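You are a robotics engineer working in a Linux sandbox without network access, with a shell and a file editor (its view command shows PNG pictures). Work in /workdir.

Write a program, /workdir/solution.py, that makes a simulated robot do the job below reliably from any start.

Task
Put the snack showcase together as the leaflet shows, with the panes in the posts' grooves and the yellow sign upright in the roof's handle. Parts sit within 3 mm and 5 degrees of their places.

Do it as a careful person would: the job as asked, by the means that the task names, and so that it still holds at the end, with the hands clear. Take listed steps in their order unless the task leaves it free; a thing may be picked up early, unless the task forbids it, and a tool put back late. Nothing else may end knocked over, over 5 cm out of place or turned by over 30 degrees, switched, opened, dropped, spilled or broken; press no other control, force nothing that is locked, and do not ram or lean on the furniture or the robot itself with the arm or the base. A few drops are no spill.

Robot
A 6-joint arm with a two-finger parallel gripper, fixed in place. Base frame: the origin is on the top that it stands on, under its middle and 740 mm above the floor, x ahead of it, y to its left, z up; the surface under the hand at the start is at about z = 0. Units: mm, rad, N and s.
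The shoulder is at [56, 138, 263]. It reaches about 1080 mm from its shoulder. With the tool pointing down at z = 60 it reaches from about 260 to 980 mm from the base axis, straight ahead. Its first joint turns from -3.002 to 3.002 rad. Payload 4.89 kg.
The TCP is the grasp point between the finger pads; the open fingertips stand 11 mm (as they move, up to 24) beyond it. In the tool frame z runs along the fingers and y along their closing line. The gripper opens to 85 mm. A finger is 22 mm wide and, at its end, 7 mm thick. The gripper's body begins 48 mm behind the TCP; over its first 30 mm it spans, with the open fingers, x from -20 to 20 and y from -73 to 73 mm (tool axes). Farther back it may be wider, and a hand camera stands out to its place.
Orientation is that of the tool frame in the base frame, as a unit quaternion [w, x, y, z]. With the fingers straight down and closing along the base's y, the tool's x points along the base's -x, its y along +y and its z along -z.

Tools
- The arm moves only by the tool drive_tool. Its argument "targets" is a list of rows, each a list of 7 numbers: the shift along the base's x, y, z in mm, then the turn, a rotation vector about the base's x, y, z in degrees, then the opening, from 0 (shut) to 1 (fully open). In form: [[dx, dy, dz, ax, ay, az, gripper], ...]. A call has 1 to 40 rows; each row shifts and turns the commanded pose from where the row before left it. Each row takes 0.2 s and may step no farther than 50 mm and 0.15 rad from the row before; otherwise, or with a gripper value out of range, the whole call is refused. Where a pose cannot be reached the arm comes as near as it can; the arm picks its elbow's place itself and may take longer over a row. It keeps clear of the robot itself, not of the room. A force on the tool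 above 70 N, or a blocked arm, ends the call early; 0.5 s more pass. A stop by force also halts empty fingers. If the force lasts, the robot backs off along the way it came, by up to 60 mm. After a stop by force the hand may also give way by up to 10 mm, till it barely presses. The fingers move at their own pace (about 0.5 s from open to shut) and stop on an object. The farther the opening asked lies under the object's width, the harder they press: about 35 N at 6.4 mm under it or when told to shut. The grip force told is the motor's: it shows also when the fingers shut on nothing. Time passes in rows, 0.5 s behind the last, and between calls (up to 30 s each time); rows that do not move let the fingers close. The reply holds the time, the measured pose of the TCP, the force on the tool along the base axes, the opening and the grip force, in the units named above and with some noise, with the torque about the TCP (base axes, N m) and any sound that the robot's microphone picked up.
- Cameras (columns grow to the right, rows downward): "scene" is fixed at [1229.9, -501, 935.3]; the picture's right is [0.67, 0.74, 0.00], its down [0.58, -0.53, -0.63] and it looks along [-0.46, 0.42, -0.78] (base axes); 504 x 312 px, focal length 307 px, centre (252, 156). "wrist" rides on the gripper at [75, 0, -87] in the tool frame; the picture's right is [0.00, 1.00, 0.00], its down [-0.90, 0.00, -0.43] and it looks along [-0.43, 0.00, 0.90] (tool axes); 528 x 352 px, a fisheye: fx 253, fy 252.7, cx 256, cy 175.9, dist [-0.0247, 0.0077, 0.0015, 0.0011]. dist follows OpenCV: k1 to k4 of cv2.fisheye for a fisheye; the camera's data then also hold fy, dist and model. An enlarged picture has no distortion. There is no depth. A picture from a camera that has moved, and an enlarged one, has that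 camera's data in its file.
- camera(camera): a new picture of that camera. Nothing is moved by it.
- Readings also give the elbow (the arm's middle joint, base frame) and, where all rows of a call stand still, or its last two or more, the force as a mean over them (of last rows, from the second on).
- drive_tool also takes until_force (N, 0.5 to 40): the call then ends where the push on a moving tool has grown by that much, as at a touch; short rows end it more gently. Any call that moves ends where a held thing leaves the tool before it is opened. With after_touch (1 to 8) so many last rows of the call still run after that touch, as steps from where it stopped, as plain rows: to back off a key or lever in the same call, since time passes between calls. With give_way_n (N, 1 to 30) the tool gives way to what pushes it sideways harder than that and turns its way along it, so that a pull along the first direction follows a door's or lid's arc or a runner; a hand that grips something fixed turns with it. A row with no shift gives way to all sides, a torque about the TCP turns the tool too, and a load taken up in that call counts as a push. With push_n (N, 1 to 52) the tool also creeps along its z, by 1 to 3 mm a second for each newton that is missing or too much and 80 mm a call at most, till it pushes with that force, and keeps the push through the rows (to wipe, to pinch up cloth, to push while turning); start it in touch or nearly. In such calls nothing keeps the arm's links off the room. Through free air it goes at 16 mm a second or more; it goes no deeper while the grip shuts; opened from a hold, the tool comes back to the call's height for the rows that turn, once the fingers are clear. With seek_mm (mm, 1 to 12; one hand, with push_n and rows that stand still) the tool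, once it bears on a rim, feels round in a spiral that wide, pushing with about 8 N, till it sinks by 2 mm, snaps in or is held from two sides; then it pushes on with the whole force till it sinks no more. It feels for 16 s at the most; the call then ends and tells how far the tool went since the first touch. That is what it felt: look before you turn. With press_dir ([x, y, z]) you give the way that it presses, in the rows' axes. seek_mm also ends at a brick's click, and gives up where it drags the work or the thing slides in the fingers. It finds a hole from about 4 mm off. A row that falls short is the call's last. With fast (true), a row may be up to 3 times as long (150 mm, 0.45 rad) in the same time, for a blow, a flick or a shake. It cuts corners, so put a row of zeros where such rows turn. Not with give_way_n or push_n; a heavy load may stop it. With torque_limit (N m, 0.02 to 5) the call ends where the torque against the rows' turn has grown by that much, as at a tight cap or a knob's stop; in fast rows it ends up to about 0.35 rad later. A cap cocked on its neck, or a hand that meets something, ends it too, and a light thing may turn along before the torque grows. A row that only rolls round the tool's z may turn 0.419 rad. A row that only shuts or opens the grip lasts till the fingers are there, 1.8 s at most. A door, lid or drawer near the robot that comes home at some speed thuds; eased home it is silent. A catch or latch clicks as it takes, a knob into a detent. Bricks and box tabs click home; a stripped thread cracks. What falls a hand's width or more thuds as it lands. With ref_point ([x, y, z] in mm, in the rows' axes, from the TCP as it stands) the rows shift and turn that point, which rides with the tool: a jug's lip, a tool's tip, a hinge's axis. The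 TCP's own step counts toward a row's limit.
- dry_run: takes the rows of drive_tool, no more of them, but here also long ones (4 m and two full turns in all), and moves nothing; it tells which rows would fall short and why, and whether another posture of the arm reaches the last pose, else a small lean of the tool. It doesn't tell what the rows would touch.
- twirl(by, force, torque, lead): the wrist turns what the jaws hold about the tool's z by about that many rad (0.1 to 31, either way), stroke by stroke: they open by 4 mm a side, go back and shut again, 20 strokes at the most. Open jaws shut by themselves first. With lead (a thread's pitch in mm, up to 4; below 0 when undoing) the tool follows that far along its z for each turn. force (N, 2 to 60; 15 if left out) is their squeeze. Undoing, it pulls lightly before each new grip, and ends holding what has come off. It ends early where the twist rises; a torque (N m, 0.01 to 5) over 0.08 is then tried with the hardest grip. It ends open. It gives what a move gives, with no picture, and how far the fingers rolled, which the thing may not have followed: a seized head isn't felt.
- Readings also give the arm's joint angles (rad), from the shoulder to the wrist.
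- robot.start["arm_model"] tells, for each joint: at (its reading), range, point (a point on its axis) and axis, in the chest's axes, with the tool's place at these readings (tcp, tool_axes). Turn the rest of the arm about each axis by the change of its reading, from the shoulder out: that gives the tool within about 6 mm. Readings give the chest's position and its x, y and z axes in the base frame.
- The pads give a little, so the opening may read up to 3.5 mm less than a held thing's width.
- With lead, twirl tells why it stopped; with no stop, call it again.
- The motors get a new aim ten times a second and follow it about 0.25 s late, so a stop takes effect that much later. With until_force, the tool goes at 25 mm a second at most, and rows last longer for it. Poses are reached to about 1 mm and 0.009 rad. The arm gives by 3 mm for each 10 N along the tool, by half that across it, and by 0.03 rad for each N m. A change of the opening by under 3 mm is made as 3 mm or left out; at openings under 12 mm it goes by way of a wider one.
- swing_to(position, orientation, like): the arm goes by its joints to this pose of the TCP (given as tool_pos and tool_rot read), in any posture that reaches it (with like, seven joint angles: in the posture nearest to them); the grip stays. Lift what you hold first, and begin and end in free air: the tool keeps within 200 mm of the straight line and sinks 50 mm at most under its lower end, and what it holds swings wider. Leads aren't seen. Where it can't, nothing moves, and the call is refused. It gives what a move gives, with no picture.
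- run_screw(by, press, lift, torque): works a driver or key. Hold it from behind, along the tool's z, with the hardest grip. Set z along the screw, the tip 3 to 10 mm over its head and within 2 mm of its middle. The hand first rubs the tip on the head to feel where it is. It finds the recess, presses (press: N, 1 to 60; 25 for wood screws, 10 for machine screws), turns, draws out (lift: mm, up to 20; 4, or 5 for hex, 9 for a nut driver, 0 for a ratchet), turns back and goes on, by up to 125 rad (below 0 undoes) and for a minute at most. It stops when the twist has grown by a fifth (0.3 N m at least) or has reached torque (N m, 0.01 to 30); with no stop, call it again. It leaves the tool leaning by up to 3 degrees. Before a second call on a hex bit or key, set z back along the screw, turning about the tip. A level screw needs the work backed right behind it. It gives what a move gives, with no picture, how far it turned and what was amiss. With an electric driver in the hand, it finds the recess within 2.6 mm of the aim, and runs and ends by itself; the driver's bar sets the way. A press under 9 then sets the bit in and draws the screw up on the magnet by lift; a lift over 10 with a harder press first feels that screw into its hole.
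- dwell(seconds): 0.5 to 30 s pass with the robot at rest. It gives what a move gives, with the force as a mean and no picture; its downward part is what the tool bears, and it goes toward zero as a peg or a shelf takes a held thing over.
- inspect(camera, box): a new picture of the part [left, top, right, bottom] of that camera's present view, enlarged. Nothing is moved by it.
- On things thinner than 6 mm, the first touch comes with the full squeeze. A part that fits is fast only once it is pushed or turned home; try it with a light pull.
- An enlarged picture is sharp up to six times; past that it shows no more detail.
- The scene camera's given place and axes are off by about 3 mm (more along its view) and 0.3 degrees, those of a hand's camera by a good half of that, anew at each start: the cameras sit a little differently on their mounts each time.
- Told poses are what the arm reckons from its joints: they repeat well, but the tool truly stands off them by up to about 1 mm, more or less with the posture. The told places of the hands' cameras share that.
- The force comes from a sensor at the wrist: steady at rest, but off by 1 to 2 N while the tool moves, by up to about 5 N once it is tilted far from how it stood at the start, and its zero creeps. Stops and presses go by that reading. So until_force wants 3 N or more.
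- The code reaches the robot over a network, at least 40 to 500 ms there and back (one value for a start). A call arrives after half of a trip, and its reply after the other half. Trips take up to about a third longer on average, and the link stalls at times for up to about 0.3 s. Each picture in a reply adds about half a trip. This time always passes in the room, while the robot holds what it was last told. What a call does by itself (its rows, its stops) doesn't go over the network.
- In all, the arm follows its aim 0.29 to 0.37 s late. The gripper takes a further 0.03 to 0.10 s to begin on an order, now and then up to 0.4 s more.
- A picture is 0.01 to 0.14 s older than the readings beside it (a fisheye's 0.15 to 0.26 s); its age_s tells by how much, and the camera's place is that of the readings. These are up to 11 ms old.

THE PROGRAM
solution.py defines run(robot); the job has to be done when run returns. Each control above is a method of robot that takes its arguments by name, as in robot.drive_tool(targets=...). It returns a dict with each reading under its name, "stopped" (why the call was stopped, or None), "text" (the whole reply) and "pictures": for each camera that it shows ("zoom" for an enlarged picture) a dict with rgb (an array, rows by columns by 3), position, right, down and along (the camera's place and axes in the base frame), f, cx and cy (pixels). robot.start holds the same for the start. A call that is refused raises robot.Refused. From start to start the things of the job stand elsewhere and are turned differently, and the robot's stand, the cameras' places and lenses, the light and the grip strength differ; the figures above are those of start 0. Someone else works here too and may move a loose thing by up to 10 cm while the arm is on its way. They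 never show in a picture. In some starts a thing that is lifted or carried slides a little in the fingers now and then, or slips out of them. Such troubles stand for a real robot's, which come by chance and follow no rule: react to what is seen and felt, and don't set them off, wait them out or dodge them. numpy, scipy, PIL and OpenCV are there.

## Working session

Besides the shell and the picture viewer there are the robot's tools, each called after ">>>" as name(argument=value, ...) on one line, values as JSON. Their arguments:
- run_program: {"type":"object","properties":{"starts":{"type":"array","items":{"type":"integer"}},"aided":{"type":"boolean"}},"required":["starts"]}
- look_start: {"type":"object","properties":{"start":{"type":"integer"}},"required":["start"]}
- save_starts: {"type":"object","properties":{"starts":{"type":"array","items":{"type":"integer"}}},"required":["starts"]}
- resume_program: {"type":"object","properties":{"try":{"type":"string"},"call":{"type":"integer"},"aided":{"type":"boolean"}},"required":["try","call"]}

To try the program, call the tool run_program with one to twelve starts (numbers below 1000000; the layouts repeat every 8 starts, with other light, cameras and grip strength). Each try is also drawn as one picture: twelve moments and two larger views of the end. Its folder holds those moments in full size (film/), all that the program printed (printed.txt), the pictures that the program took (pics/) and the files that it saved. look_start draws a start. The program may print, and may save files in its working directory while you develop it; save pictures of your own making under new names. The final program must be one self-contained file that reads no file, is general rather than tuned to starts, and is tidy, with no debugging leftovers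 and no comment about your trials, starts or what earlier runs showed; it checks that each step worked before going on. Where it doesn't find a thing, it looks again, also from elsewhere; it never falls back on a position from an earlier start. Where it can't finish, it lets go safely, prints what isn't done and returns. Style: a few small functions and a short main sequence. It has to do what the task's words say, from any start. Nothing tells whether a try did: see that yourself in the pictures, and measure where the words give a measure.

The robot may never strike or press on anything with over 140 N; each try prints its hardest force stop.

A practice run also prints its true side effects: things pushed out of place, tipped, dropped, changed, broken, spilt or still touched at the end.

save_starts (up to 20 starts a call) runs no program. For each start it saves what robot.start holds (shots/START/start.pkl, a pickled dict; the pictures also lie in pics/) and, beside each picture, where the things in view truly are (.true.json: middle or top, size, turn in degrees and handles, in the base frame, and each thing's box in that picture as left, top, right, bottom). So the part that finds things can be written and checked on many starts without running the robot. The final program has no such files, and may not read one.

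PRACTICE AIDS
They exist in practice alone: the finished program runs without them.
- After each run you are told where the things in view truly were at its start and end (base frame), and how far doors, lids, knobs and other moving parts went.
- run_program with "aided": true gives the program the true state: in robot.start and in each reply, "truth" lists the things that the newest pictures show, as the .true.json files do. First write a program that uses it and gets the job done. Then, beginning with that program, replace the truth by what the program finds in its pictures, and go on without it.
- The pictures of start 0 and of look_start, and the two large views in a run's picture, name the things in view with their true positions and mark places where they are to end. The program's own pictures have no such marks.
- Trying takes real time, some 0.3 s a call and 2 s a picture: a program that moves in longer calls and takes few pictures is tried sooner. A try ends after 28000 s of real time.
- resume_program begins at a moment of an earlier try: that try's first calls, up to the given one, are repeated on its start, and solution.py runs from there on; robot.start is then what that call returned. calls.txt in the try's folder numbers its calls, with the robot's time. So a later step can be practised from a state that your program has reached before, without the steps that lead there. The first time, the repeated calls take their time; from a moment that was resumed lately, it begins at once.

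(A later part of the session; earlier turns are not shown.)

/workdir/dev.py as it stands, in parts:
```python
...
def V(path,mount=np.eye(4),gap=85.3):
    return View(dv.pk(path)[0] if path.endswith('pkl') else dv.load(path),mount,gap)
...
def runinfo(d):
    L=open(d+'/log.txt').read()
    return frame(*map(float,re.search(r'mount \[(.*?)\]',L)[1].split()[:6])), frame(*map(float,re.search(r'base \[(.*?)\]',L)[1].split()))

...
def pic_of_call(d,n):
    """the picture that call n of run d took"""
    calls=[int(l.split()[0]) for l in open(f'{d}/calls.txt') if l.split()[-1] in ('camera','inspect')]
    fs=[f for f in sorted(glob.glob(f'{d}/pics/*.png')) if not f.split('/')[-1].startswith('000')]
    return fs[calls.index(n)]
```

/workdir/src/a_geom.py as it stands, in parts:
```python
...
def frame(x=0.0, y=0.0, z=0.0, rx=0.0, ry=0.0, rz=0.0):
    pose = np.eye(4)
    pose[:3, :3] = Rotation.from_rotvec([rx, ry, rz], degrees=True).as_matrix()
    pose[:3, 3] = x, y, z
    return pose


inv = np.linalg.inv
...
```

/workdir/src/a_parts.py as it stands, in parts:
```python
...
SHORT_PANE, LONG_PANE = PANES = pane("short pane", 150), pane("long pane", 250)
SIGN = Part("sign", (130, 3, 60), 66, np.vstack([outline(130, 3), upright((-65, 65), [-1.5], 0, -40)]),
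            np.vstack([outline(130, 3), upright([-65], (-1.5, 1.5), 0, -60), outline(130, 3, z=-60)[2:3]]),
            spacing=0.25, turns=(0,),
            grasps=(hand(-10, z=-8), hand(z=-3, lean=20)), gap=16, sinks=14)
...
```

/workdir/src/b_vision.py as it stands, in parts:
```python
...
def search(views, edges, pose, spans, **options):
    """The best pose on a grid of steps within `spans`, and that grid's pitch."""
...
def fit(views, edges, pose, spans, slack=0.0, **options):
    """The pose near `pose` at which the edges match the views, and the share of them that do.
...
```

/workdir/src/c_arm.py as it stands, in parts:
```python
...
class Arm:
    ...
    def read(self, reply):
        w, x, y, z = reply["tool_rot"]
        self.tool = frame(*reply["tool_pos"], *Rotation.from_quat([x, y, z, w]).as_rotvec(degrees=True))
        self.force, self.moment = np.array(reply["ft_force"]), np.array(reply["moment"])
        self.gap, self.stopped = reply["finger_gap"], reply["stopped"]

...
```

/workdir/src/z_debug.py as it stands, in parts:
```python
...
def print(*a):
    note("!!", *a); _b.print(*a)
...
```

```bash
cd /workdir && cat src/f_job.py
```

```text
# ---------------------------------------------------------------- picking up

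def obstacles(site):
    """Boxes round the leaflet, the wall and the tall things on the table."""
    left = frame(y=site.arm.leftmost)
    boxes = [(left, (0, 20, 0), (620, 300, 270)), (left, (0, 160, 0), (1500, 300, 2000))]
    boxes += [box_of(part, site.base @ place) for part, place in [(BASE, frame()), *site.built]]
    boxes += [box_of(holder, site.seen[holder], 4) for holder in (BLOCK, RACK)]
    return boxes + [box_of(part, site.seen[HOLDERS[part]] @ spot, np.array((8, 6, 1)))
                    for part, spots in site.stock.items() for spot in spots]


def clearance(site, points):
    """The least distance of the points from the table and the things on it."""
    gaps = [points[:, 2].min()]
    for pose, low, high in obstacles(site):
        local = moved(inv(pose), points)
        gaps.append(np.linalg.norm(local - local.clip(low, high), axis=1).min())
    return min(gaps)


def merit(site, tool):
    """How good a pose is for the hand: within reach, clear of things, upright and facing ahead."""
    room = clearance(site, moved(tool, dots(HAND, 15)[0]))
    if room < 12 or not (reachable(tool) and reachable(tool @ frame(z=-32))):
        return -np.inf
    return min(room, 40) - 0.4 * (180 - tilt_of(tool)) - 0.2 * abs(yaw_of(tool) - 15)


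def best_grasp(site, part, pose):
    """The part's pose as counted for the best way to take it, and that grasp; None if there is no way."""
    def worth(rank, tool):
        return merit(site, tool) - 9 * rank - 15 * any(apart(tool, other) < 10 for other in site.blocked)

    options = [(worth(rank, same @ grasp), same, grasp)
               for same in part.same_poses(pose) for rank, grasp in enumerate(part.grasps)]
    best, same, grasp = max(options, key=lambda option: option[0])
    return (same, grasp) if np.isfinite(best) else None


def clear_way(site, tray):
    """The shift over bare table that brings a tray within reach."""
    travel(site.arm, LOOKOUTS[2])
    clutter = colour_maps(site.arm.look(), 10)["thing"]
    cells = moved(inv(tray), np.stack([MAP_X, MAP_Y, 0 * MAP_X], -1))
    clutter[np.all(np.abs(cells[..., :2]) < (50, 80), -1)] = 0
    rim = moved(tray, dots(outline(90, 160), 10)[0]) - (MAP_X[0, 0], MAP_Y[0, 0], 0)

    def cost(shift):
        columns, rows, _ = ((rim + np.linspace(0, 1, 8)[:, None, None] * shift) / CELL).T
        return map_coordinates(clutter, [rows, columns], order=0, cval=1).sum() + 0.05 * np.linalg.norm(shift)

    shifts = [np.array((x, y, 0)) for x in range(-240, -30, 15) for y in range(-90, 91, 15)]
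    for shift in sorted(shifts, key=cost):
        if merit(site, frame(*(shift + (40, 0, 0))) @ tray @ TRAY.grasps[1]) > 0:
            return shift
    raise Trouble("a tray is out of reach")


def pull_nearer(site, tray):
    """Hooks the shut fingers into a far tray and slides it over the table."""
    arm, shift = site.arm, clear_way(site, tray)
    outward = np.degrees(np.arctan2(tray[1, 3], tray[0, 3]))
    facing = np.clip(np.degrees(np.arctan2(-shift[1], -shift[0])), outward + 12, outward + 30)
    pull = shift / np.linalg.norm(shift)
    hooks = [(inset, frame(*(tray[:3, 3] + inset * pull - (0, 0, 13))) @ hand(yaw=facing - 180, lean=lean)
              @ frame(11, 0, -24)) for lean, inset in ((-40, 10), (-40, 18), (-46, 18))]
    inset, hook = min(hooks, key=lambda pair: max(posture(raised(pair[1], 25))[2], STRETCHED))
    arm.grip(0)
    travel(arm, raised(hook, 30))
    if not arm.feel(hook):
        arm.feel(frame(*(shift + (24 - inset) * pull)) @ hook, force=8, step=5)
    arm.go(frame(*(-8 * pull)) @ arm.tool, frame(*(-8 * pull + (0, 0, 50))) @ arm.tool, step=15)
    arm.grip(FULL_GAP)
    site.seen.pop(TRAY, None)


def take(site, part, pose):
    """Grips the part. A far tray is only drawn nearer, and a post that lies in a tight spot is taken as it lies."""
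    arm = site.arm
    choice = best_grasp(site, part, pose)
    if choice is None and part is TRAY and pose[2, 3] == TRAY.rests:
        return pull_nearer(site, pose)
    if choice is None and part is POST and tilt_of(pose) > 45:
        return take(site, LYING_POST, pose @ inv(POST_IN_LYING))
    if choice is None:
        raise Trouble("the hand cannot get at it")
    pose, grasp = choice
    note("grasp", part.name, numbers(pose), numbers(grasp))
    tool = pose @ grasp
    above = tool @ frame(z=min(grasp[2, 3], 0) - 30)
    arm.grip(part.gap)
    travel(arm, raised(above, 4))
    if part not in SHEETS and tilt_of(pose) < 45:
        if measure(arm, part.close_edges, pose, (2, 2, 0, 0, 0, 1), spacing=part.spacing)[1] < 0.5:
            raise Trouble("it is no longer where it was")
    arm.settle(above)
    if arm.feel(tool, force=8, step=5):
        site.blocked.append(tool)
        raise Trouble("the fingers met something")
    arm.grip(0)
    note("grab", part.name, arm.gap, arm.force)
    if arm.gap < 1:
        raise Trouble("the fingers shut on nothing")
    miss = inv(arm.tool) @ tool
    arm.held, arm.hold = part, frame(miss[0, 3], 0, miss[2, 3], ry=turn_of(miss)[1]) @ inv(grasp)
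    if site.origin is None and part in HOLDERS:
        del site.stock[part][0]
    site.origin = pose
    site.seen.pop(part, None)
    if part is TRAY and site.bare is None:
        site.bare = pose
    lift(arm)


def lift(arm, height=30):
    """Lifts the held part, first drawing it out from under the robot's foot plate if it lies there."""
    way = [raised(arm.tool, height)]
    x, y, _ = moved(arm.tool @ arm.hold, arm.held.corners).T
    ahead, aside = PLATE_FRONT + 15 - x.min(), PLATE_SIDE - 15 - y.max()
    if ahead > 0 > aside:
        # The roof is too long to rise between the plate and the posts.
        free = (frame(y=aside) if arm.held is ROOF else frame(ahead)) @ raised(arm.tool, 20)
        way = [raised(arm.tool, 20), free, raised(free, 90)]
    arm.go(*way, step=16)


# ---------------------------------------------------------------- putting in

def carry(site, tool):
    """Carries the load to the pose; a dish goes low if nothing tall stands by the way."""
    arm = site.arm
    start, end = (overhead(arm, pose, TRAY_TOPS) for pose in (arm.tool, tool))
    swept = np.vstack([moved(pose, bulk(arm)) for pose in (start, *path(start, end, 30))])
    note("carry", clearance(site, swept))
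    travel(arm, tool, TRAY_TOPS if arm.held in (PAN, TRAY) and clearance(site, swept) > 12 else None)


def check_hold(arm):
    """Measures anew how the part sits in the fingers, in case it has slid."""
    part = arm.held
    edges = moved(arm.hold, part.close_edges)
    view = arm.look(moved(arm.tool, edges), 30)
    for slide, spans in ((0, (2, 0, 0, 0, 1, 0)), (9, (6, 0, 12, 0, 2, 0)), (16, (12, 0, 22, 0, 10, 0))):
        pose, support = fit([view], edges, arm.tool @ frame(z=slide), spans, np.array((0, 0.3, 0.3, 0.7, 0, 0.5)),
                            spacing=part.spacing)
        note("hold", part.name, numbers(inv(arm.tool) @ pose), support)
        if support > 0.8:
            arm.hold = inv(arm.tool) @ pose @ arm.hold
            return


def height_over(arm, target):
    return (arm.tool @ arm.hold)[2, 3] - target[2, 3]


def thread_pane(arm, target, misses):
    """Leads the pane's far corner sideways into its groove, then rocks the near corner down into the other."""
    half = arm.held.size[0] / 2
    corner = frame(half, 0, -127)

    def tool(out, depth, rock):
        return target @ frame(half + out, 0, 3 - depth, ry=np.degrees(rock / half / 2)) @ inv(arm.hold @ corner)

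    out = 2.5 + 3 * misses
    arm.settle(tool(-12, -12, 38), moved(arm.hold, arm.held.corners[4:]))
    if arm.feel(tool(-12, 8, 38), tool(-8, 8, 34)) or arm.feel(tool(out - 2.5, 8, 34), force=4, step=1):
        out = (inv(target) @ arm.tool @ arm.hold @ corner)[0, 3] - half - 1
        note("side touch", out, arm.force)
    if arm.feel(tool(out, 8, 14), tool(out, 12, 0), tool(out - 2.5, 35, 0)):
        note("rock touch", numbers(inv(target) @ arm.tool @ arm.hold))
        raise Trouble("it has missed a groove")


def lower(site, place, misses):
    """Brings the held part down into its place, and makes sure that it stands on the seat."""
    arm, part = site.arm, site.arm.held
    place = max(part.same_poses(place), key=lambda same: merit(site, site.base @ same @ inv(arm.hold)))
    carry(site, raised(site.base @ place @ inv(arm.hold), part.sinks + 32))
    if part is not SIGN and (misses % 3 == 2 if part is ROOF else not base_stayed(site)):
        site.base = find(site, BASE)
        note("rebase", numbers(site.base))
        carry(site, raised(site.base @ place @ inv(arm.hold), part.sinks + 32))
    target = site.base @ place
    if part in PANES:
        thread_pane(arm, target, misses)
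    else:
        check_hold(arm)
        arm.settle(raised(target @ inv(arm.hold), part.sinks + 8), moved(arm.hold, part.corners[4:]))
    allowed = min(part.sinks - 2, 30) + (misses > 1) * {TRAY: 9, SHORT_PANE: 50, LONG_PANE: 50}.get(part, 0)
    touched = arm.feel(raised(arm.tool, -7 - height_over(arm, target)))
    note("lower", part.name, touched, numbers(inv(target) @ arm.tool @ arm.hold), arm.force, arm.moment)
    if misses and height_over(arm, target) > allowed and part not in (TRAY, *PANES):
        arm.seek()
        touched = arm.feel(raised(arm.tool, -7 - height_over(arm, target)))
        note("seek", part.name, touched, numbers(inv(target) @ arm.tool @ arm.hold), arm.force, arm.moment)
    if not touched or height_over(arm, target) > allowed:
        raise Trouble("it does not go home")


def let_go(arm, part):
    """Opens the fingers just enough, and draws them off."""
    arm.held = None
    arm.grip(part.gap)
    arm.go(arm.tool @ frame(z=-55), step=15)
    arm.grip(FULL_GAP if part is not POST else part.gap)


def set_down(site, pose):
    """Sets the held part down at this pose."""
    arm = site.arm
    tool = pose @ inv(arm.hold)
    travel(arm, raised(tool, 50))
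    arm.feel(raised(tool, -7))
    arm.left_at = arm.tool
    let_go(arm, arm.held)


def lay_out(site):
    """Lays the held post on bare table, turned so that the hand can stand it up."""
    def worth(lying):
        return max(merit(site, same @ POST.grasps[1]) for same in POST.same_poses(lying @ POST_IN_LYING))

    set_down(site, max((frame(*site.bare[:2, 3], LYING_POST.rests, rz=yaw) for yaw in range(0, 360, 30)), key=worth))


def is_home(part, pose, target):
    middle = frame(z=-part.size[2] / 2)
    errors = [np.abs(numbers(inv(same @ middle) @ pose @ middle)) for same in part.same_poses(target)]
    return any(np.all(error < (2.5, 2.8, 4.5, 5, 5, 4)) for error in errors)


def whereabouts(site, part, target):
    """Where a part is: still waiting, at its place, back in its holder or astray. None if it is not to be found."""
    if site.origin is None:
        try:
            return locate(site, part)
        except Trouble:
            return hunt(site, part)
    in_holder = part in HOLDERS and abs(site.origin[2, 3] - part.rests) < 3
    for guess in [target, site.origin] if in_holder else [target]:
        pose = see(site, part, guess)
        if pose is not None:
            return pose
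    centres = [target, site.arm.left_at] if part is TRAY else [site.arm.left_at, target]
    return hunt(site, part, *[centre for centre in centres if centre is not None], site.origin)


def advance(site, part, place, misses):
    """Does the next stage of one part's way to its place; tells whether it is seen there."""
    arm, target = site.arm, site.base @ place
    if arm.held is LYING_POST:
        lay_out(site)
    elif arm.held:
        lower(site, place, misses)
        let_go(arm, part)
        arm.skyline = max(arm.skyline, target[2, 3] + 27 * (part is ROOF))
    else:
        pose = whereabouts(site, part, target)
        if pose is None:
            raise Stuck(f"no {part.name} is to be seen")
        if is_home(part, pose, target):
            return True
        take(site, part, pose)
    return False


def install(site, part, place):
    """Gets one part into its place, trying again after each mishap."""
    arm, misses = site.arm, 0
    site.origin = arm.left_at = None
    for _ in range(16):
        try:
            if advance(site, part, place, misses):
                return
            misses = 0
        except Trouble as trouble:
            print(f"{part.name}: {trouble}")
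            debug_trouble(site, part, trouble)
            misses += 1
            back_off(site, part, place)
    raise Stuck(f"the {part.name} does not go in")


def back_off(site, part, place):
    arm = site.arm
    try:
        if arm.held:
            lift(arm, max(part.sinks + 32 - height_over(arm, site.base @ place), 0))
        else:
            let_go(arm, part)
    except Trouble as trouble:
        print(f"{part.name}: {trouble}")


def get_bearings(site):
    """Calibrates the camera and finds the base and the two holders."""
    arm = site.arm
    for _ in range(3):
        try:
            arm.go(raised(arm.tool, 60))
            site.base = site.seen[BASE] = calibrate_wrist(arm, find(site, BASE))
            arm.leftmost = site.base[1, 3] + 280
            note("mount", numbers(site.arm.mount))
            note("base", numbers(site.base))
            find(site, BLOCK)
            find(site, RACK)
            return
        except Trouble as trouble:
            print(trouble)
    raise Stuck("the work place is not as expected")


def stand_clear(site):
    """Puts down what is still in the fingers and takes the hand away."""
    arm = site.arm
    try:
        if arm.held:    # the roof's own spot lies under the robot's foot plate
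            set_down(site, raised(site.base, 133) if arm.held is ROOF else site.origin)
        travel(arm, LOOKOUTS[1])
    except Trouble as trouble:
        print(trouble)


def run(robot):
    site = Site(Arm(robot))
    try:
        get_bearings(site)
        for part, place in debug_plan(site):
            install(site, part, place)
            site.built.append((part, place))
        print("the showcase is together")
    except Stuck as reason:
        print(f"{reason}; not done:", ", ".join(part.name for part, _ in PLAN[len(site.built):]))
    stand_clear(site)
```

```bash
cd /workdir && cat src/e_hunt.py src/z_debug.py && cat ev.py res.py tmp/drop.py tmp/x1.py
```

```text
# ---------------------------------------------------------------- hunting for a part that has fallen

HUNTING_GROUNDS = [frame(x, y) for y in (-230, 20) for x in (340, 600, 860)]


def edge_distances(view):
    """For each of eight directions, how far each pixel lies from a sharp edge that runs that way."""
    (dx, dy), soft = ([cv2.Sobel(cv2.GaussianBlur(view.image, (0, 0), blur), cv2.CV_32F, *order)
                       for order in ((1, 0), (0, 1))] for blur in (0.6, 3.0))
    edges = cv2.Canny(dx.astype(np.int16), dy.astype(np.int16), 20, 45, L2gradient=True) > 0
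    edges &= np.hypot(dx, dy).max(-1) > 1.7 * np.hypot(*soft).max(-1)
    slope = np.take_along_axis(np.arctan2(dy, dx), np.hypot(dx, dy).argmax(-1)[..., None], -1)[..., 0]
    maps = [cv2.distanceTransform(np.uint8(~edges | (np.abs(np.cos(slope - k * np.pi / 8)) > 0.3)), cv2.DIST_L2, 3)
            for k in range(8)]
    return np.pad(maps, ((0, 0), (1, 1), (1, 1)), constant_values=5)


def misfits(sights, rim, guesses, most):
    """How far the rim's points lie from edges, for each guess of place, yaw and two tilts."""
    turns = Rotation.from_euler("ZYX", guesses[:, 3:], degrees=True).as_matrix()
    points, total = (rim.reshape(-1, 3) @ turns.transpose(0, 2, 1) + guesses[:, None, :3]).reshape(-1, *rim.shape), 0
    for view, distances in sights:
        pixels = view.project(points)
        run = pixels[:, :, -1:] - pixels[:, :, :1]
        direction = np.round(np.arctan2(run[..., 1], run[..., 0]) / (np.pi / 8)).astype(int) % 8
        column, row = np.moveaxis((pixels + 1.5).clip(0, np.array(distances.shape[:0:-1]) - 1).astype(int), -1, 0)
        total = total + distances[direction, row, column].clip(0, most).mean((1, 2))
    return total


def likely_poses(views, part, centre, spans):
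    """Poses round the centre, level or tilted, at which the part's rim shows in all views; the best first."""
    dice, sights = np.random.default_rng(0), [(view, edge_distances(view)) for view in views]
    rim = np.linspace(*part.edges[:4].transpose(1, 0, 2), 11, axis=1)[:, 1::2]
    guesses = dice.uniform(-1, 1, (120000, 6)) * (*spans, 35, 35) + (*centre[:3, 3], yaw_of(centre), 0, 0)
    guesses[::2, 4:] = 0
    guesses[:, 2] = guesses[:, 2].clip(part.rests)
    guesses = guesses[np.argsort(misfits(sights, rim, guesses, 14))[:400]]
    for spread in np.geomspace(8, 0.3, 14):
        nudges = dice.normal(0, spread, (30, *guesses.shape)) * (dice.random((30, *guesses.shape)) < 0.5)
        tries = np.vstack([guesses[None], guesses + nudges])
        costs = misfits(sights, rim, tries.reshape(-1, 6), 2 + spread).reshape(len(tries), -1)
        guesses, costs = tries[costs.argmin(0), np.arange(len(guesses))], costs.min(0)
    return [frame(*place, rz=yaw) @ frame(ry=pitch) @ frame(rx=roll)
            for *place, yaw, pitch, roll in guesses[np.argsort(costs)] if place[2] > part.rests - 5]


def matches(views, part, centre, spans, parted):
    """Up to six fitted poses of the part that lie `parted` (x, y, z) from each other, each with its support."""
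    found = []
    for guess in likely_poses(views, part, centre, spans):
        if len(found) < 6 and all(np.any(np.abs(guess - other)[:3, 3] > parted) for other in found):
            found.append(guess)
            with suppress(Trouble):
                yield fit(views, part.edges, guess, (1, 1, 1, 1, 1, 1), 2.0)


def crispness(views, part, pose):
    """The share of the edges that stand out sharply, as a rim does and the sheen inside it does not."""
    profiles = np.vstack([Probe(view, part.edges, pose, np.zeros(6)).contrast for view in views])
    return np.mean(profiles[:, 14:-14].max(1) > 3 * np.median(profiles, 1))


def strays(site, part, centre):
    """Measured poses of the parts of this kind that lie round the centre."""
    centre, (length, width) = frame(*centre[:2, 3], part.rests + 35), part.size[:2]
    far = views_of(site.arm, centre, 400, outline(420, 380))
    for rough, support in matches(far, part, centre, (180, 160, 55, 90), (25, 25, 200)):
        note("rough", numbers(rough), support)
        if support > 0.65:
            rough = levelled(rough, rough[2, 3] + 15)
            near = views_of(site.arm, rough, 140 + 0.65 * max(length, width), outline(length + 40, width + 40))
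            for pose, support in matches(near, part, rough, (20, 20, 35, 10), (10, 10, 10)):
                note("hunt", part.name, numbers(pose), support, crispness(near, part, pose))
                if support > 0.65 and crispness(near, part, pose) > 0.68:
                    yield levelled(pose, part.rests) if pose[2, 3] < part.rests + 4.5 else pose


def post_from(arm, lying):
    """A lying post's own frame; its foot is the darker end."""
    view = arm.look(moved(lying, LYING_POST.edges))

    def brightness(pose):
        return view.sample(view.project(moved(pose, [(x, y, 0) for x in range(55, 76, 4) for y in (-7, 7)]))).mean()

    return max(lying, lying @ frame(rz=180), key=brightness) @ POST_IN_LYING


def hunt(site, part, *centres):
    """The pose of a part that lies astray, sought round these centres and then all over the table; or None."""
    known = [site.base @ place for built, place in site.built if built is part]
    for centre in [*centres, *HUNTING_GROUNDS] if part not in SHEETS else []:
        for pose in strays(site, LYING_POST if part is POST else part, centre):
            if all(apart(pose, other) > 12 for other in known):
                return post_from(site.arm, pose) if part is POST else pose
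    return None




# ---- development only
import builtins as _b, pickle as _pickle
np.set_printoptions(precision=2, suppress=True, linewidth=200)
_n = [0]; _t = [0, 0]
def note(*a):
    with open("log.txt", "a") as f: _b.print(f"[{_t[1]}:{_t[0]:.0f}]", *[round(float(x), 2) if isinstance(x, (float, np.floating)) else x for x in a], file=f)
def print(*a):
    note("!!", *a); _b.print(*a)
def debug_plan(site): return PLAN
def debug_trouble(site, part, trouble):
    arm = site.arm
    note("   at", numbers(arm.tool)[:3], "gap", arm.gap, "F", arm.force, str(arm.stopped)[:90])
    arm.look(); arm.robot.camera(camera="scene")
_read = Arm.read
def _logged(self, reply):
    _read(self, reply); _t[0] = reply["t"]
    if self.stopped and "changed by as much" not in self.stopped or "thud" in reply.get("text", "") or (self.held and self.gap < 1): note("   reply:", reply["text"][:600].replace("\n", " | "))
Arm.read = _logged
_Arm_init = Arm.__init__
class _Count:
    def __init__(self, robot): self._r = robot; self.start = robot.start; self.Refused = robot.Refused
    def __getattr__(self, name):
        def call(**k):
            _t[1] += 1
            return getattr(self._r, name)(**k)
        return call
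Arm.__init__ = lambda self, robot: _Arm_init(self, _Count(robot))
_fit = fit
def fit(views, edges, pose, spans, *a, **k):
    out = _fit(views, edges, pose, spans, *a, **k)
    if "dist" not in views[0].lens:
        _n[0] += 1
        note(f"  fit{_n[0]} n={len(edges)}", out[0][:3, 3], round(yaw_of(out[0]), 2), "d", numbers(inv(pose) @ out[0]), f"sup {out[1]:.2f}")
        v = views[0]
        im = cv2.resize(np.ascontiguousarray(v.lens["rgb"][:, :, ::-1]), None, fx=1.5, fy=1.5, interpolation=cv2.INTER_CUBIC)
        P = moved(out[0], dots(edges, k.get("spacing", 5.0))[0]); P = P[v.shows(P, k.get("boxes", ()))]
        for u in v.project(P):
            cv2.circle(im, tuple(int(round(c * 16)) for c in ((u + .5) * 1.5 - .5)), 16, (255, 0, 255), -1, cv2.LINE_AA, 4)
        cv2.imwrite(f"fit{_n[0]:03d}.jpg", im, [cv2.IMWRITE_JPEG_QUALITY, 80])
    return out
import sys,re
# ev.py RUN pattern [a b] : compact log lines
d=sys.argv[1]; a,b=(int(sys.argv[3]),int(sys.argv[4])) if len(sys.argv)>3 else (0,9999)
for l in open(f'/workdir/runs/{d}/log.txt'):
    m=re.match(r'\[(\d+):',l)
    if m and a<=int(m[1])<=b and re.search(sys.argv[2],l):
        l=re.sub(r' +',' ',l.strip()); l=re.sub(r'tool_rot.*?ft_force','F',l); l=re.sub(r'joint angles.*','',l); l=re.sub(r'(\d+\.\d)\d+',r'\1',l) if 'sup' not in l and len(sys.argv)>5 else l
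        print(l[:170])
"""res.py RUN nbuilt [python lines] -> tmp/r.py : restores the site for resume_program"""
import sys,re
d='runs/'+sys.argv[1]; L=open(d+'/log.txt').read(); n=int(sys.argv[2])
g=lambda pat:','.join(re.search(pat,L)[1].split()[:6])
fits=lambda k:[m for m in re.findall(r'fit\d+ n=%d \[(.*?)\] (\S+) d.*sup (\S+)'%k,L) if float(m[2])>0.55]
def pose(k,z):
    m=[m for m in fits(k) if abs(float(m[0].split()[2])-z)<5][0]; x,y,_=m[0].split(); return f'frame({x},{y},{z},rz={m[1]})'
bare=re.search(r'grasp tray \[(.*?)\]',L)
open('tmp/r.py','w').write(f'''
def get_bearings(site):
    site.arm.mount = frame({g(r'mount \[(.*?)\]')})
    site.base = site.seen[BASE] = frame({g(r'base \[(.*?)\]')})
    site.seen[BLOCK] = {pose(4,24)}; site.seen[RACK] = {pose(14,26)}
    site.built = list(PLAN[:{n}]); site.bare = {'frame('+','.join(bare[1].split())+')' if bare else None}
    for p, _ in site.built: site.stock.get(p, [0]).pop(0)
    site.arm.leftmost = site.base[1, 3] + 280
    site.arm.opening = site.arm.gap / FULL_GAP if site.arm.gap > 1 else 0
    site.arm.skyline = max([182] + [q[2, 3] + 52 + 27 * (p is ROOF) for p, q in site.built])
    site.arm.robot.start = dict(site.arm.robot.start, pictures=site.arm.robot.camera(camera="wrist")["pictures"])
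    site.arm.go(raised(site.arm.tool, 30))
''')

# ---- injected drops
import os as _os
_rng = np.random.default_rng(int.from_bytes(_os.urandom(4), "little"))
_carry = carry
def carry(site, tool):
    arm = site.arm
    if DROPS.get(arm.held, 0) > 0 and (arm.held, len(site.built)) not in _dropped:
        DROPS[arm.held] -= 1; _dropped.add((arm.held, len(site.built)))
        part = arm.held
        share = _rng.uniform(0.3, 1.0)
        there = frame(*((1 - share) * (arm.tool[:3, 3] - tool[:3, 3]) * (1, 1, 0) + (*_rng.normal(0, 15, 2), 0))) @ tool
        there = frame(*there[:3, 3]) @ frame(rz=_rng.normal(0, 8)) @ frame(*-there[:3, 3]) @ there
        there = overhead(arm, there, TRAY_TOPS if part in (TRAY, PAN) else arm.skyline)
        if part in HOLDERS and _rng.random() < 0.75: arm.go(raised(arm.tool, 25), frame(*_rng.normal(0, 6, 2), 25) @ arm.tool, step=15)
        else: _carry(site, there)
        note("DROP", part.name, numbers(inv(site.base) @ arm.tool @ arm.hold))
        arm.grip(part.gap); arm.grip(0)
    _carry(site, tool)
_dropped = set()
_hunt = hunt
def hunt(site, part, *c):
    out = _hunt(site, part, *c)
    r = site.arm.robot.camera(camera="wrist")
    if out is not None:
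        mid = moved(out, (0, 0, -part.size[2] / 2))
        note("HUNTED", mid, "tilt", tilt_of(out), "yaw", yaw_of(out))
        T = r.get("truth") or []
        T = T["things"] if isinstance(T, dict) else T
        try: note("TRUTH", sorted([t for t in T if part.name.split()[-1] in t["name"] and "block" not in t["name"]], key=lambda t: np.linalg.norm(np.array(t["centre"]) - mid))[0])
        except Exception as e: note("TRUTH?", e, str(T)[:300])
    return out
DROPS = {POST: 3}
_dropped.add((POST, 5))
def debug_plan(site): return PLAN[5:8]
_wh = whereabouts
_first = [1]
def whereabouts(site, part, target):
    if _first: _first.pop(); site.origin = site.seen[BLOCK] @ frame(30, 0, 140); site.arm.left_at = site.arm.tool; site.stock[POST].pop(0)
    return _wh(site, part, target)
```

View /workdir/start0/pics/000_scene.png

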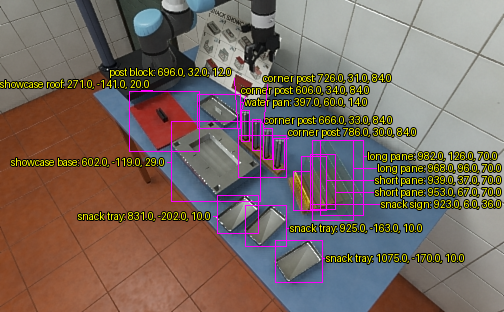

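```bash
cd /workdir && cat dev.py sub.py; ls runs | tail -20; ls runs/025_start55 | head -20; python3 ev.py 025_start55 'see |!!|fit5[5-9]|fit6' | tail -32
```

```text
import sys; sys.path.insert(0,'.')
for _f in ('a_geom','a_parts','b_vision','c_arm','d_find','e_hunt','f_job'): exec(open(f'src/{_f}.py').read())
import devtools as dv, json, time
np.set_printoptions(precision=2,suppress=True,linewidth=200)
def truth(s):
    T={}
    for k in range(s%8,16,8):
      for c in ('scene','wrist'):
        for t in json.load(open(f'shots/{k}/pics/000_{c}.true.json'))['things']:
            if t['centre'] not in [u['centre'] for u in T.get(t['name'],[])]: T.setdefault(t['name'],[]).append(t)
    return T
def V(path,mount=np.eye(4),gap=85.3):
    return View(dv.pk(path)[0] if path.endswith('pkl') else dv.load(path),mount,gap)
def overlay(v,edges,pose,sc=2,im=None,col=(255,0,255),boxes=()):
    if im is None: im=cv2.resize(v.lens['rgb'],None,fx=sc,fy=sc,interpolation=cv2.INTER_CUBIC)
    P=moved(pose,dots(edges,3)[0]); P=P[v.shows(P,boxes)]
    for u in v.project(P): cv2.circle(im,tuple(int(round(c*16)) for c in ((u+.5)*sc-.5)),16,col,-1,cv2.LINE_AA,4)
    return im
import glob,re
def runinfo(d):
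    L=open(d+'/log.txt').read()
    return frame(*map(float,re.search(r'mount \[(.*?)\]',L)[1].split()[:6])), frame(*map(float,re.search(r'base \[(.*?)\]',L)[1].split()))

def note(*a): pass
def pic_at(d,pos,zoom=True):
    """the picture(s) of run d taken nearest to this camera position"""
    fs=sorted(glob.glob(f'{d}/pics/*_{"zoom" if zoom else "wrist"}.json')); return [f[:-5]+'.png' for f in fs if np.linalg.norm(np.array(json.load(open(f))['position'])-pos)<1]
def pic_of_fit(d,n):
    """the picture under fitNNN.jpg, by likeness"""
    ref=cv2.imread(f'{d}/fit{n:03d}.jpg'); best=None
    for f in glob.glob(f'{d}/pics/*_zoom.png'):
        im=cv2.imread(f)
        if abs(im.shape[0]*1.5-ref.shape[0])>1 or abs(im.shape[1]*1.5-ref.shape[1])>1: continue
        e=np.abs(cv2.resize(ref,im.shape[1::-1],interpolation=cv2.INTER_AREA).astype(int)-im).mean()
        if best is None or e<best[0]: best=(e,f)
    return best[1]
def pic_of_call(d,n):
    """the picture that call n of run d took"""
    calls=[int(l.split()[0]) for l in open(f'{d}/calls.txt') if l.split()[-1] in ('camera','inspect')]
    fs=[f for f in sorted(glob.glob(f'{d}/pics/*.png')) if not f.split('/')[-1].startswith('000')]
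    return fs[calls.index(n)]
def sub(path, old, new):
    path='/workdir/src/'+path
    s=open(path).read(); assert s.count(old)==1,(path,old,s.count(old)); open(path,'w').write(s.replace(old,new))
def between(path, a, b, new):
    path='/workdir/src/'+path
    s=open(path).read(); i=s.index(a); j=s.index(b,i) if b else len(s); open(path,'w').write(s[:i]+new+s[j:])
019_start47
019_start48
019_start49
019_start50
019_start51
020_start2
020_start7
021_start3
021_start4
022_start4
023_start4
024_start4
025_start52
025_start53
025_start54
025_start55
025_start56
025_start57
025_start58
025_start59
calls.txt
film
film.png
fit001.jpg
fit002.jpg
fit003.jpg
fit004.jpg
fit005.jpg
fit006.jpg
fit007.jpg
fit008.jpg
fit009.jpg
fit010.jpg
fit011.jpg
fit012.jpg
fit013.jpg
fit014.jpg
fit015.jpg
fit016.jpg
fit017.jpg
[17:35] fit6 n=4 [611.97 32.1 24.71] 7.97 d [ 0.29 3.09 0.71 0.01 -0.04 1.97] sup 0.87
[49:94] see water pan [-0.06 -0.27 2.5 0.23 -0.08 0.02] 0.99
[56:107] !! tray: it is no longer where it was
[88:156] see tray [ 0.17 0.4 0.78 -0.08 0.62 -0.1 ] 0.94
[114:199] see tray [ 0.7 1.28 0.76 -0.4 -1.59 -0.21] 0.95
[154:289] see tray [-0.34 0.8 0.98 -0.29 0.36 -0.38] 0.87
[158:295] see post [-0.85 0.4 0. 0. 0. 0.01] 0.92
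[177:329] see post [-1.04 -0.34 0. 0. 0. 0.21] 0.99
[181:334] see post [-0.82 -0.26 0. 0. 0. 0.03] 0.86
[201:369] see post [-0.59 -0.39 0. 0. 0. 0.02] 0.97
[205:375] see post [-0.71 0.1 0. 0. 0. -0.01] 0.92
[226:410] see post [-1.18 0.03 0. 0. 0. -0.48] 1.0
[230:416] see post [-0.65 -0. 0. 0. 0. 0.03] 0.86
[249:447] see post [-0.98 0.11 0. 0. 0. -0.22] 0.97
[253:454] see short pane [-0. 4.03 -0.06 -1.82 -0. 0. ] 0.96
[274:505] see short pane [-0. -0.31 -0. 0.14 -0. -0. ] 0.81
[278:511] see short pane [-0. -3.03 -0.04 1.37 -0. -0. ] 1.0
[297:557] see short pane [-0. 0.38 -0. -0.17 0. 0. ] 0.98
[301:563] fit55 n=2 [873.72 84.74 132.77] 35.28 d [-0. 4.14 -0.23 -1.24 -0.03 0.05] sup 1.00
[301:563] see long pane [-0. 4.14 -0.07 -1.87 -0. -0. ] 1.0
[327:618] fit56 n=2 [609.08 -85.37 178.76] -9.29 d [-0. 0.45 -0.24 -1.25 0. -0.01] sup 1.00
[327:618] see long pane [-0. 0.45 -0. -0.2 0. -0. ] 1.0
[329:622] fit57 n=14 [895.36 54.16 26.05] 35.17 d [ 0.03 -0.32 0.05 -0.06 -0.13 -0.07] sup 0.92
[331:624] fit58 n=2 [855.96 110.06 133. ] 35.21 d [ 0. 2.39 -0. -0. -0.02 0.05] sup 0.50
[333:626] fit59 n=2 [855.93 110.12 133.01] 35.19 d [ 0. 2.46 0.01 0.01 -0. 0.02] sup 0.50
[335:629] fit60 n=2 [856.12 109.84 132.95] 35.09 d [-0. 2.12 -0.05 0.06 -0.01 -0.08] sup 0.61
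[335:629] see long pane [-0. 2.12 -0.02 -0.96 0. -0. ] 0.61
[335:629] !! no long pane is to be seen; not done: long pane, roof, sign
```

```bash
cd /workdir && cat > tmp/t_sheet.py <<'EOF'
exec(open('dev.py').read())
for d in sorted(glob.glob('runs/025_start*')):
    mount,_=runinfo(d); L=open(d+'/log.txt').read().splitlines()
    for i,l in enumerate(L):
        m=re.match(r'\[(\d+):\d+\]\s+fit(\d+) n=(2|6) \[(.*?)\] (\S+) d \[(.*?)\] sup (\S+)',l)
        if not m: continue
        name=next((re.search(r'see (short pane|long pane|sign)',x) for x in L[i:i+4] if ' see ' in x),None)
        if not name: continue
        part={'short pane':SHORT_PANE,'long pane':LONG_PANE,'sign':SIGN}[name[1]]
        pos=np.array(m[4].split(),float); dd=np.array(m[6].split(),float)
        yaw=float(m[5])-dd[5]
        guess=frame(*pos,rz=yaw)@frame(*-dd[:3])
        v=V(pic_of_call(d,int(m[1])),mount)
        o=[]
        for span in (5,9,12):
            p,s=fit([v],part.edges,guess,(20*(part is SIGN),span,0,0,0,0),np.array((0,0,1,2,.3,.3)))
            o.append(f'{(inv(guess)@p)[1,3]:5.1f} {s:.2f}')
        if len({round(float(x.split()[0])) for x in o})>1 or float(o[1].split()[1])<0.8: print(d[-2:],m[1],part.name,round(guess[2,3]),' | '.join(o))
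EOF
python3 tmp/t_sheet.py
```

```text
54 380 sign 258  -5.2 0.34 |  -5.2 0.32 |  -5.2 0.32
54 382 sign 258   2.3 0.31 |  -8.9 0.43 |  -8.9 0.43
54 384 sign 258   2.4 0.34 |   8.3 0.25 |  11.3 0.31
55 331 long pane 133   2.4 0.50 |   6.4 0.89 |   6.4 0.89
55 333 long pane 133   2.4 0.50 |   6.4 0.86 |   6.4 0.86
55 335 long pane 133   2.1 0.61 |   5.9 0.98 |   5.9 0.98
57 268 short pane 179   0.3 0.69 |   0.3 0.69 |   0.3 0.69
58 266 short pane 133   5.6 0.71 |   5.6 0.71 |   5.6 0.71
```

```bash
cd /workdir && ls runs/025_start52 | grep -v '^fit'; for d in runs/025_start* runs/019_start*; do echo $d; python3 ev.py ${d#runs/} 'see roof|lower roof|seek|lower sign|see sign|rebase|hold (roof|sign)' | cut -c1-130; done | head -120
```

```text
calls.txt
film
film.png
log.txt
pics
printed.txt
solution.py
runs/025_start52
[370:643] see roof [-0.02 -5.88 -7.59 -2.17 7.04 0.35] 0.4
[391:688] hold roof [0.14 0.11 0.16 0.14 0.16 0.24] 0.91
[394:693] lower roof True [-0.78 -0.3 0. 0.09 0.05 -0.13] [ 0.9 -0.6 -2.5] [ 0.08 0.13 -0.04]
[403:705] see roof [-0.55 -0.17 0.66 0.19 0.04 0.04] 0.84
[407:711] see sign [-0.45 0.08 -0. -0.08 -0. 0. ] 1.0
[415:727] hold sign [-0.77 0.03 -0.12 0.01 -0.07 -0. ] 1.0
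[417:731] lower sign True [ 0.24 0.14 -0.07 0.01 -0.09 0.01] [-0.1 0. 0.6] [0.02 0.01 0.01]
[422:738] see sign [-0.13 0.02 -0. -0.02 -0. 0. ] 1.0
runs/025_start53
[376:621] hold roof [-0.34 0.01 -0.34 -0.19 0.26 -0.17] 0.99
[379:626] lower roof True [-0.52 -0.57 0.11 0.13 0.01 -0.04] [ 0.5 1.3 -2.8] [-0.17 0.02 0.07]
[388:637] see roof [-1.2 -0.34 0.45 0.23 0.01 -0.08] 0.79
[392:643] see sign [-0.27 0.43 -0. -0.41 0. 0. ] 0.99
[400:659] hold sign [-1.05 -0.05 -0.05 0.03 0.25 -0.08] 1.0
[403:664] lower sign True [ 0.45 0.07 -0.24 -0.16 -0.03 -0.01] [0.4 0.3 1.2] [-0.06 0.05 0.02]
[408:670] see sign [-0.74 0.15 -0. -0.15 0. -0. ] 0.99
runs/025_start54
[347:613] hold roof [ 0.11 0.02 0.47 -0.12 0.17 0.17] 0.99
[353:623] lower roof True [-0.45 -0.51 -0.9 0.15 0.07 0.03] [-0.3 -0.1 -2.1] [ 0. -0.06 0. ]
[362:635] see roof [-0.42 -0.81 -1.22 -0.54 0.1 0.25] 0.84
[366:641] see sign [-1.15 -0.24 -0. 0.23 0. 0. ] 0.97
[384:665] see sign [13.3 2.41 -0.05 -2.3 -0. -0. ] 0.35
[386:668] see sign [-1.22 -0.05 -0. 0.05 -0. -0. ] 1.0
[394:683] hold sign [ 0.13 -0.03 -0.06 0.09 0.05 0.09] 1.0
[397:688] lower sign True [ 0.27 -0.56 7.03 0.25 0.19 -0.03] [0.1 0.3 0. ] [-0.06 0.01 0.01]
[402:695] see sign [-1.01 -0.85 -0.01 0.81 0. -0. ] 0.99
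runs/025_start55
runs/025_start56
[404:781] hold roof [ 0.48 0.14 -0. -0.24 0.04 0.08] 0.93
[413:797] lower roof True [-0.07 0.27 0.17 0.02 0.03 -0.18] [ 0.6 0.9 -1.2] [-0.07 0.32 0.04]
[422:810] see roof [-0.59 -0.37 0.82 0.3 -0.05 -0.24] 0.81
[426:818] see sign [-0.28 0.74 -0. -0.71 -0. 0. ] 1.0
[434:835] hold sign [-1.1 0.03 -0.06 0.07 0.16 0.09] 1.0
[438:843] lower sign True [-0.18 -0.59 0.11 0.05 -0.28 -0.1 ] [-0.5 -0.5 0.6] [ 0.11 -0.09 0.02]
[443:850] see sign [-0.43 -0.36 -0. 0.34 -0. -0. ] 1.0
runs/025_start57
[360:681] hold roof [-0.78 0.01 -0.05 -0.02 0.23 -0.04] 0.96
[369:696] lower roof True [0.07 0.13 0.09 0.12 0.12 0.15] [ 0.5 -0.5 -2. ] [0.1 0.08 0.01]
[378:709] see roof [-0.74 0.23 0.52 -0.37 -0. 0.14] 0.8
[382:716] see sign [-0.32 0.3 -0. -0.29 -0. 0. ] 1.0
[391:734] hold sign [-1.21 0.01 -0.12 0.05 0.18 -0.11] 1.0
[393:739] lower sign True [-0.04 -0.44 -0.2 -0.16 0.07 0.09] [ 0.6 -0.2 1.6] [0.07 0.12 0.03]
[398:746] see sign [-1.04 -0.84 -0.01 0.8 -0. -0. ] 1.0
runs/025_start58
[361:692] hold roof [ 0.74 0.01 -0.04 -0.02 0.11 -0.01] 0.93
[363:697] lower roof True [-0.02 -0.1 0.3 -0. 0.06 0.05] [-1. 0.1 -1.5] [ 0.08 -0.13 0.01]
[372:710] see roof [ 0.02 -0.31 0.91 0.05 -0.04 -0.01] 0.84
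[376:717] see sign [-0.39 0.1 -0. -0.1 0. -0. ] 1.0
[385:736] hold sign [-0.52 0.04 -0.04 0.07 0.1 0.14] 1.0
[387:741] lower sign True [ 0.35 0.01 -0.07 0.28 0.08 -0.01] [-0.2 -1.5 0.5] [ 0.22 -0.09 0.02]
[392:748] see sign [-0.06 -0.04 -0. 0.04 -0. -0. ] 1.0
runs/025_start59
[349:733] hold roof [-0.28 0.11 -0.39 -0.19 0.17 -0.02] 0.97
[358:750] lower roof True [-0.16 0.11 -0.02 -0.04 0.17 0.23] [ 0.7 0.1 -3.9] [-0.01 0.12 0.04]
[367:765] see roof [-0.38 -0.69 1.1 -0.46 0.21 0.39] 0.86
[371:772] see sign [-0.81 -0.29 -0. 0.27 -0. 0. ] 1.0
[380:793] hold sign [-0.46 -0.03 -0.06 0.04 0.12 -0.01] 1.0
[383:800] lower sign True [ 0.04 0.16 0.62 0.07 -0.37 0.13] [0.5 0. 1. ] [-0.02 0.08 0.03]
[388:808] see sign [-1.18 -3.85 -0.12 3.68 0. 0. ] 0.99
runs/019_start44
runs/019_start45
[353:689] hold roof [0.41 0.06 0.37 0.16 0.09 0.04] 0.95
[355:694] lower roof True [-0.33 -0.41 -0.6 0.01 0.1 -0.03] [-0.6 0.6 -2.3] [-0.05 -0.1 0.03]
[362:704] see roof [-0.24 -0.35 -0.47 0.06 -0.18 -0.07] 0.86
[366:711] see sign [-0.06 0.38 -0. -0.36 0. -0. ] 0.92
[376:730] hold sign [ 0.39 -0.06 -0.05 0.5 -1.18 0.13] 0.65
[376:730] hold sign [-2.09 -0.13 -5.2 0.43 -2.67 0.18] 0.62
[376:730] hold sign [ -2.75 -0.14 -10.69 0.48 -7.92 0.21] 0.59
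[381:740] lower sign True [ 0.14 -0.44 0.19 0.22 -0.02 -0.08] [0.5 0. 1.7] [ 0.04 0.09 -0.01]
[386:748] see sign [-0.47 -0.47 -0. 0.45 0. -0. ] 0.9
runs/019_start46
[343:616] hold roof [-0.06 0.02 0.15 -0.14 0.18 0.1 ] 0.93
[346:621] lower roof True [-0.57 -0.2 -0.16 -0.09 0.07 -0.03] [ 0. -0.2 -2.6] [ 0.04 -0.16 0.05]
[353:630] see roof [-0.71 0.34 -0.08 -0.13 0.11 0.1 ] 0.87
[357:636] see sign [-0.38 -0.33 -0. 0.32 0. 0. ] 0.92
[368:654] hold sign [-0.65 0.03 -0.06 -0.46 -1.91 0.03] 0.72
[368:654] hold sign [-1.06 0.15 -9.12 -0.45 -5.53 -0.07] 0.72
[368:654] hold sign [ 0.03 -0.04 -22.6 -0.36 -16.75 0.06] 0.57
[374:665] lower sign True [-0.7 -0.07 0.25 -0.24 -0.18 0.14] [0.3 0.1 1.3] [-0.05 0.05 0.02]
[379:671] see sign [-0.6 -0.35 -0. 0.33 0. -0. ] 0.9
runs/019_start47
[387:661] hold roof [ 0.73 0.09 0.08 -0.1 0.07 0.12] 0.99
[393:671] lower roof True [-0.36 -0.13 0.07 -0.07 -0.01 0.31] [-0.2 -0.7 -2.3] [ 0.11 -0.04 -0.05]
[400:680] see roof [-0.36 -0.18 0.24 0.57 -0.07 0.36] 0.82
[404:686] see sign [-0.49 -0.08 -0. 0.08 -0. -0. ] 0.88
[413:702] hold sign [-0.17 -0.11 -0.06 0.77 -1.38 -0.01] 0.65
[413:702] hold sign [-2.36 -0.14 -5.56 0.68 -3.01 0.02] 0.53
[413:702] hold sign [ -3.4 0.18 -31.04 0.63 -17.11 -0.08] 0.46
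[419:713] lower sign True [-0.43 0.18 -0.09 -0.26 0.04 0.11] [ 0.5 -0.1 1.1] [ 0.03 0.09 -0.03]
[424:719] see sign [-0.31 -0.19 -0. 0.18 0. -0. ] 0.92
runs/019_start48
[334:694] hold roof [ 0.22 0.08 -0.12 -0.12 -0.01 -0.01] 0.93
[338:702] lower roof True [-0.31 0.05 0.9 0.07 0.09 -0.13] [-0.4 -0.1 -1.9] [ 0.01 -0.05 0.05]
[345:714] see roof [-0.13 0.45 0.99 0.68 -0.1 -0.15] 0.84
[349:721] see sign [-0.73 -0.06 -0. 0.05 -0. -0. ] 0.9
[359:741] hold sign [-0.51 -0.06 -0.05 0.44 -1.44 0.08] 0.64
[359:741] hold sign [-1.45 -0.11 -6.32 0.29 -2.97 0.09] 0.65
[359:741] hold sign [-10.94 -0.04 -17.24 0.29 -12.54 0.04] 0.5
[365:754] lower sign True [ 0.52 -0.41 -0.12 0. -0.08 0.15] [-0.2 -0.6 1.2] [0.11 0. 0.03]
[370:761] see sign [ 0.9 0.45 -0. -0.43 -0. 0. ] 0.81
runs/019_start49
[379:659] hold roof [ 1.33 0.12 0.15 -0.07 0.09 0.22] 0.93
[384:667] lower roof True [ 0.4 -0.67 0.81 -0.01 -0.02 0.15] [ 0.1 2.1 -2.1] [-0.27 -0.04 0.08]
[391:676] see roof [ 0.9 -0.61 1.47 0.13 0.14 0.22] 0.87
[395:682] see sign [-0.52 0.12 -0. -0.12 0. -0. ] 0.92
[406:701] hold sign [-0.02 0.05 -0.07 0.2 -1.16 0.12] 0.61
[406:701] hold sign [ -0.31 0.02 -15.52 -0.6 -8.59 0.22] 0.77
[406:701] hold sign [ -0.25 -0.06 -10.2 1.48 -7.4 0.19] 0.68
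[408:706] lower sign True [-0.14 -0.2 -0.43 -0.11 -0.11 -0.22] [0.1 0.4 0.3] [-0.14 0.04 0.02]
[413:713] see sign [-0.03 -0.14 -0. 0.14 -0. -0. ] 0.9
runs/019_start50
runs/019_start51
[349:741] hold roof [ 0.5 0.06 0.34 0.03 -0.04 0.27] 0.9
[353:749] lower roof True [-0.39 -0.03 -0.44 0.11 0.07 -0.12] [ 0.7 -0.6 -3.4] [ 0.12 0.07 -0.01]
[360:760] see roof [-0.14 0.24 0.14 0.11 -0.07 -0.04] 0.9
[364:768] see sign [-0.57 3.84 -0.12 -3.67 -0. -0. ] 0.9
[373:787] hold sign [-0.54 -0. -0.05 0.68 -1.47 0.1 ] 0.6
[373:787] hold sign [-3.08 -0.1 -6.99 0.61 -3.24 0.2 ] 0.54
[373:787] hold sign [-3.26 -0.09 -9.53 0.61 -6.11 0.2 ] 0.57
```

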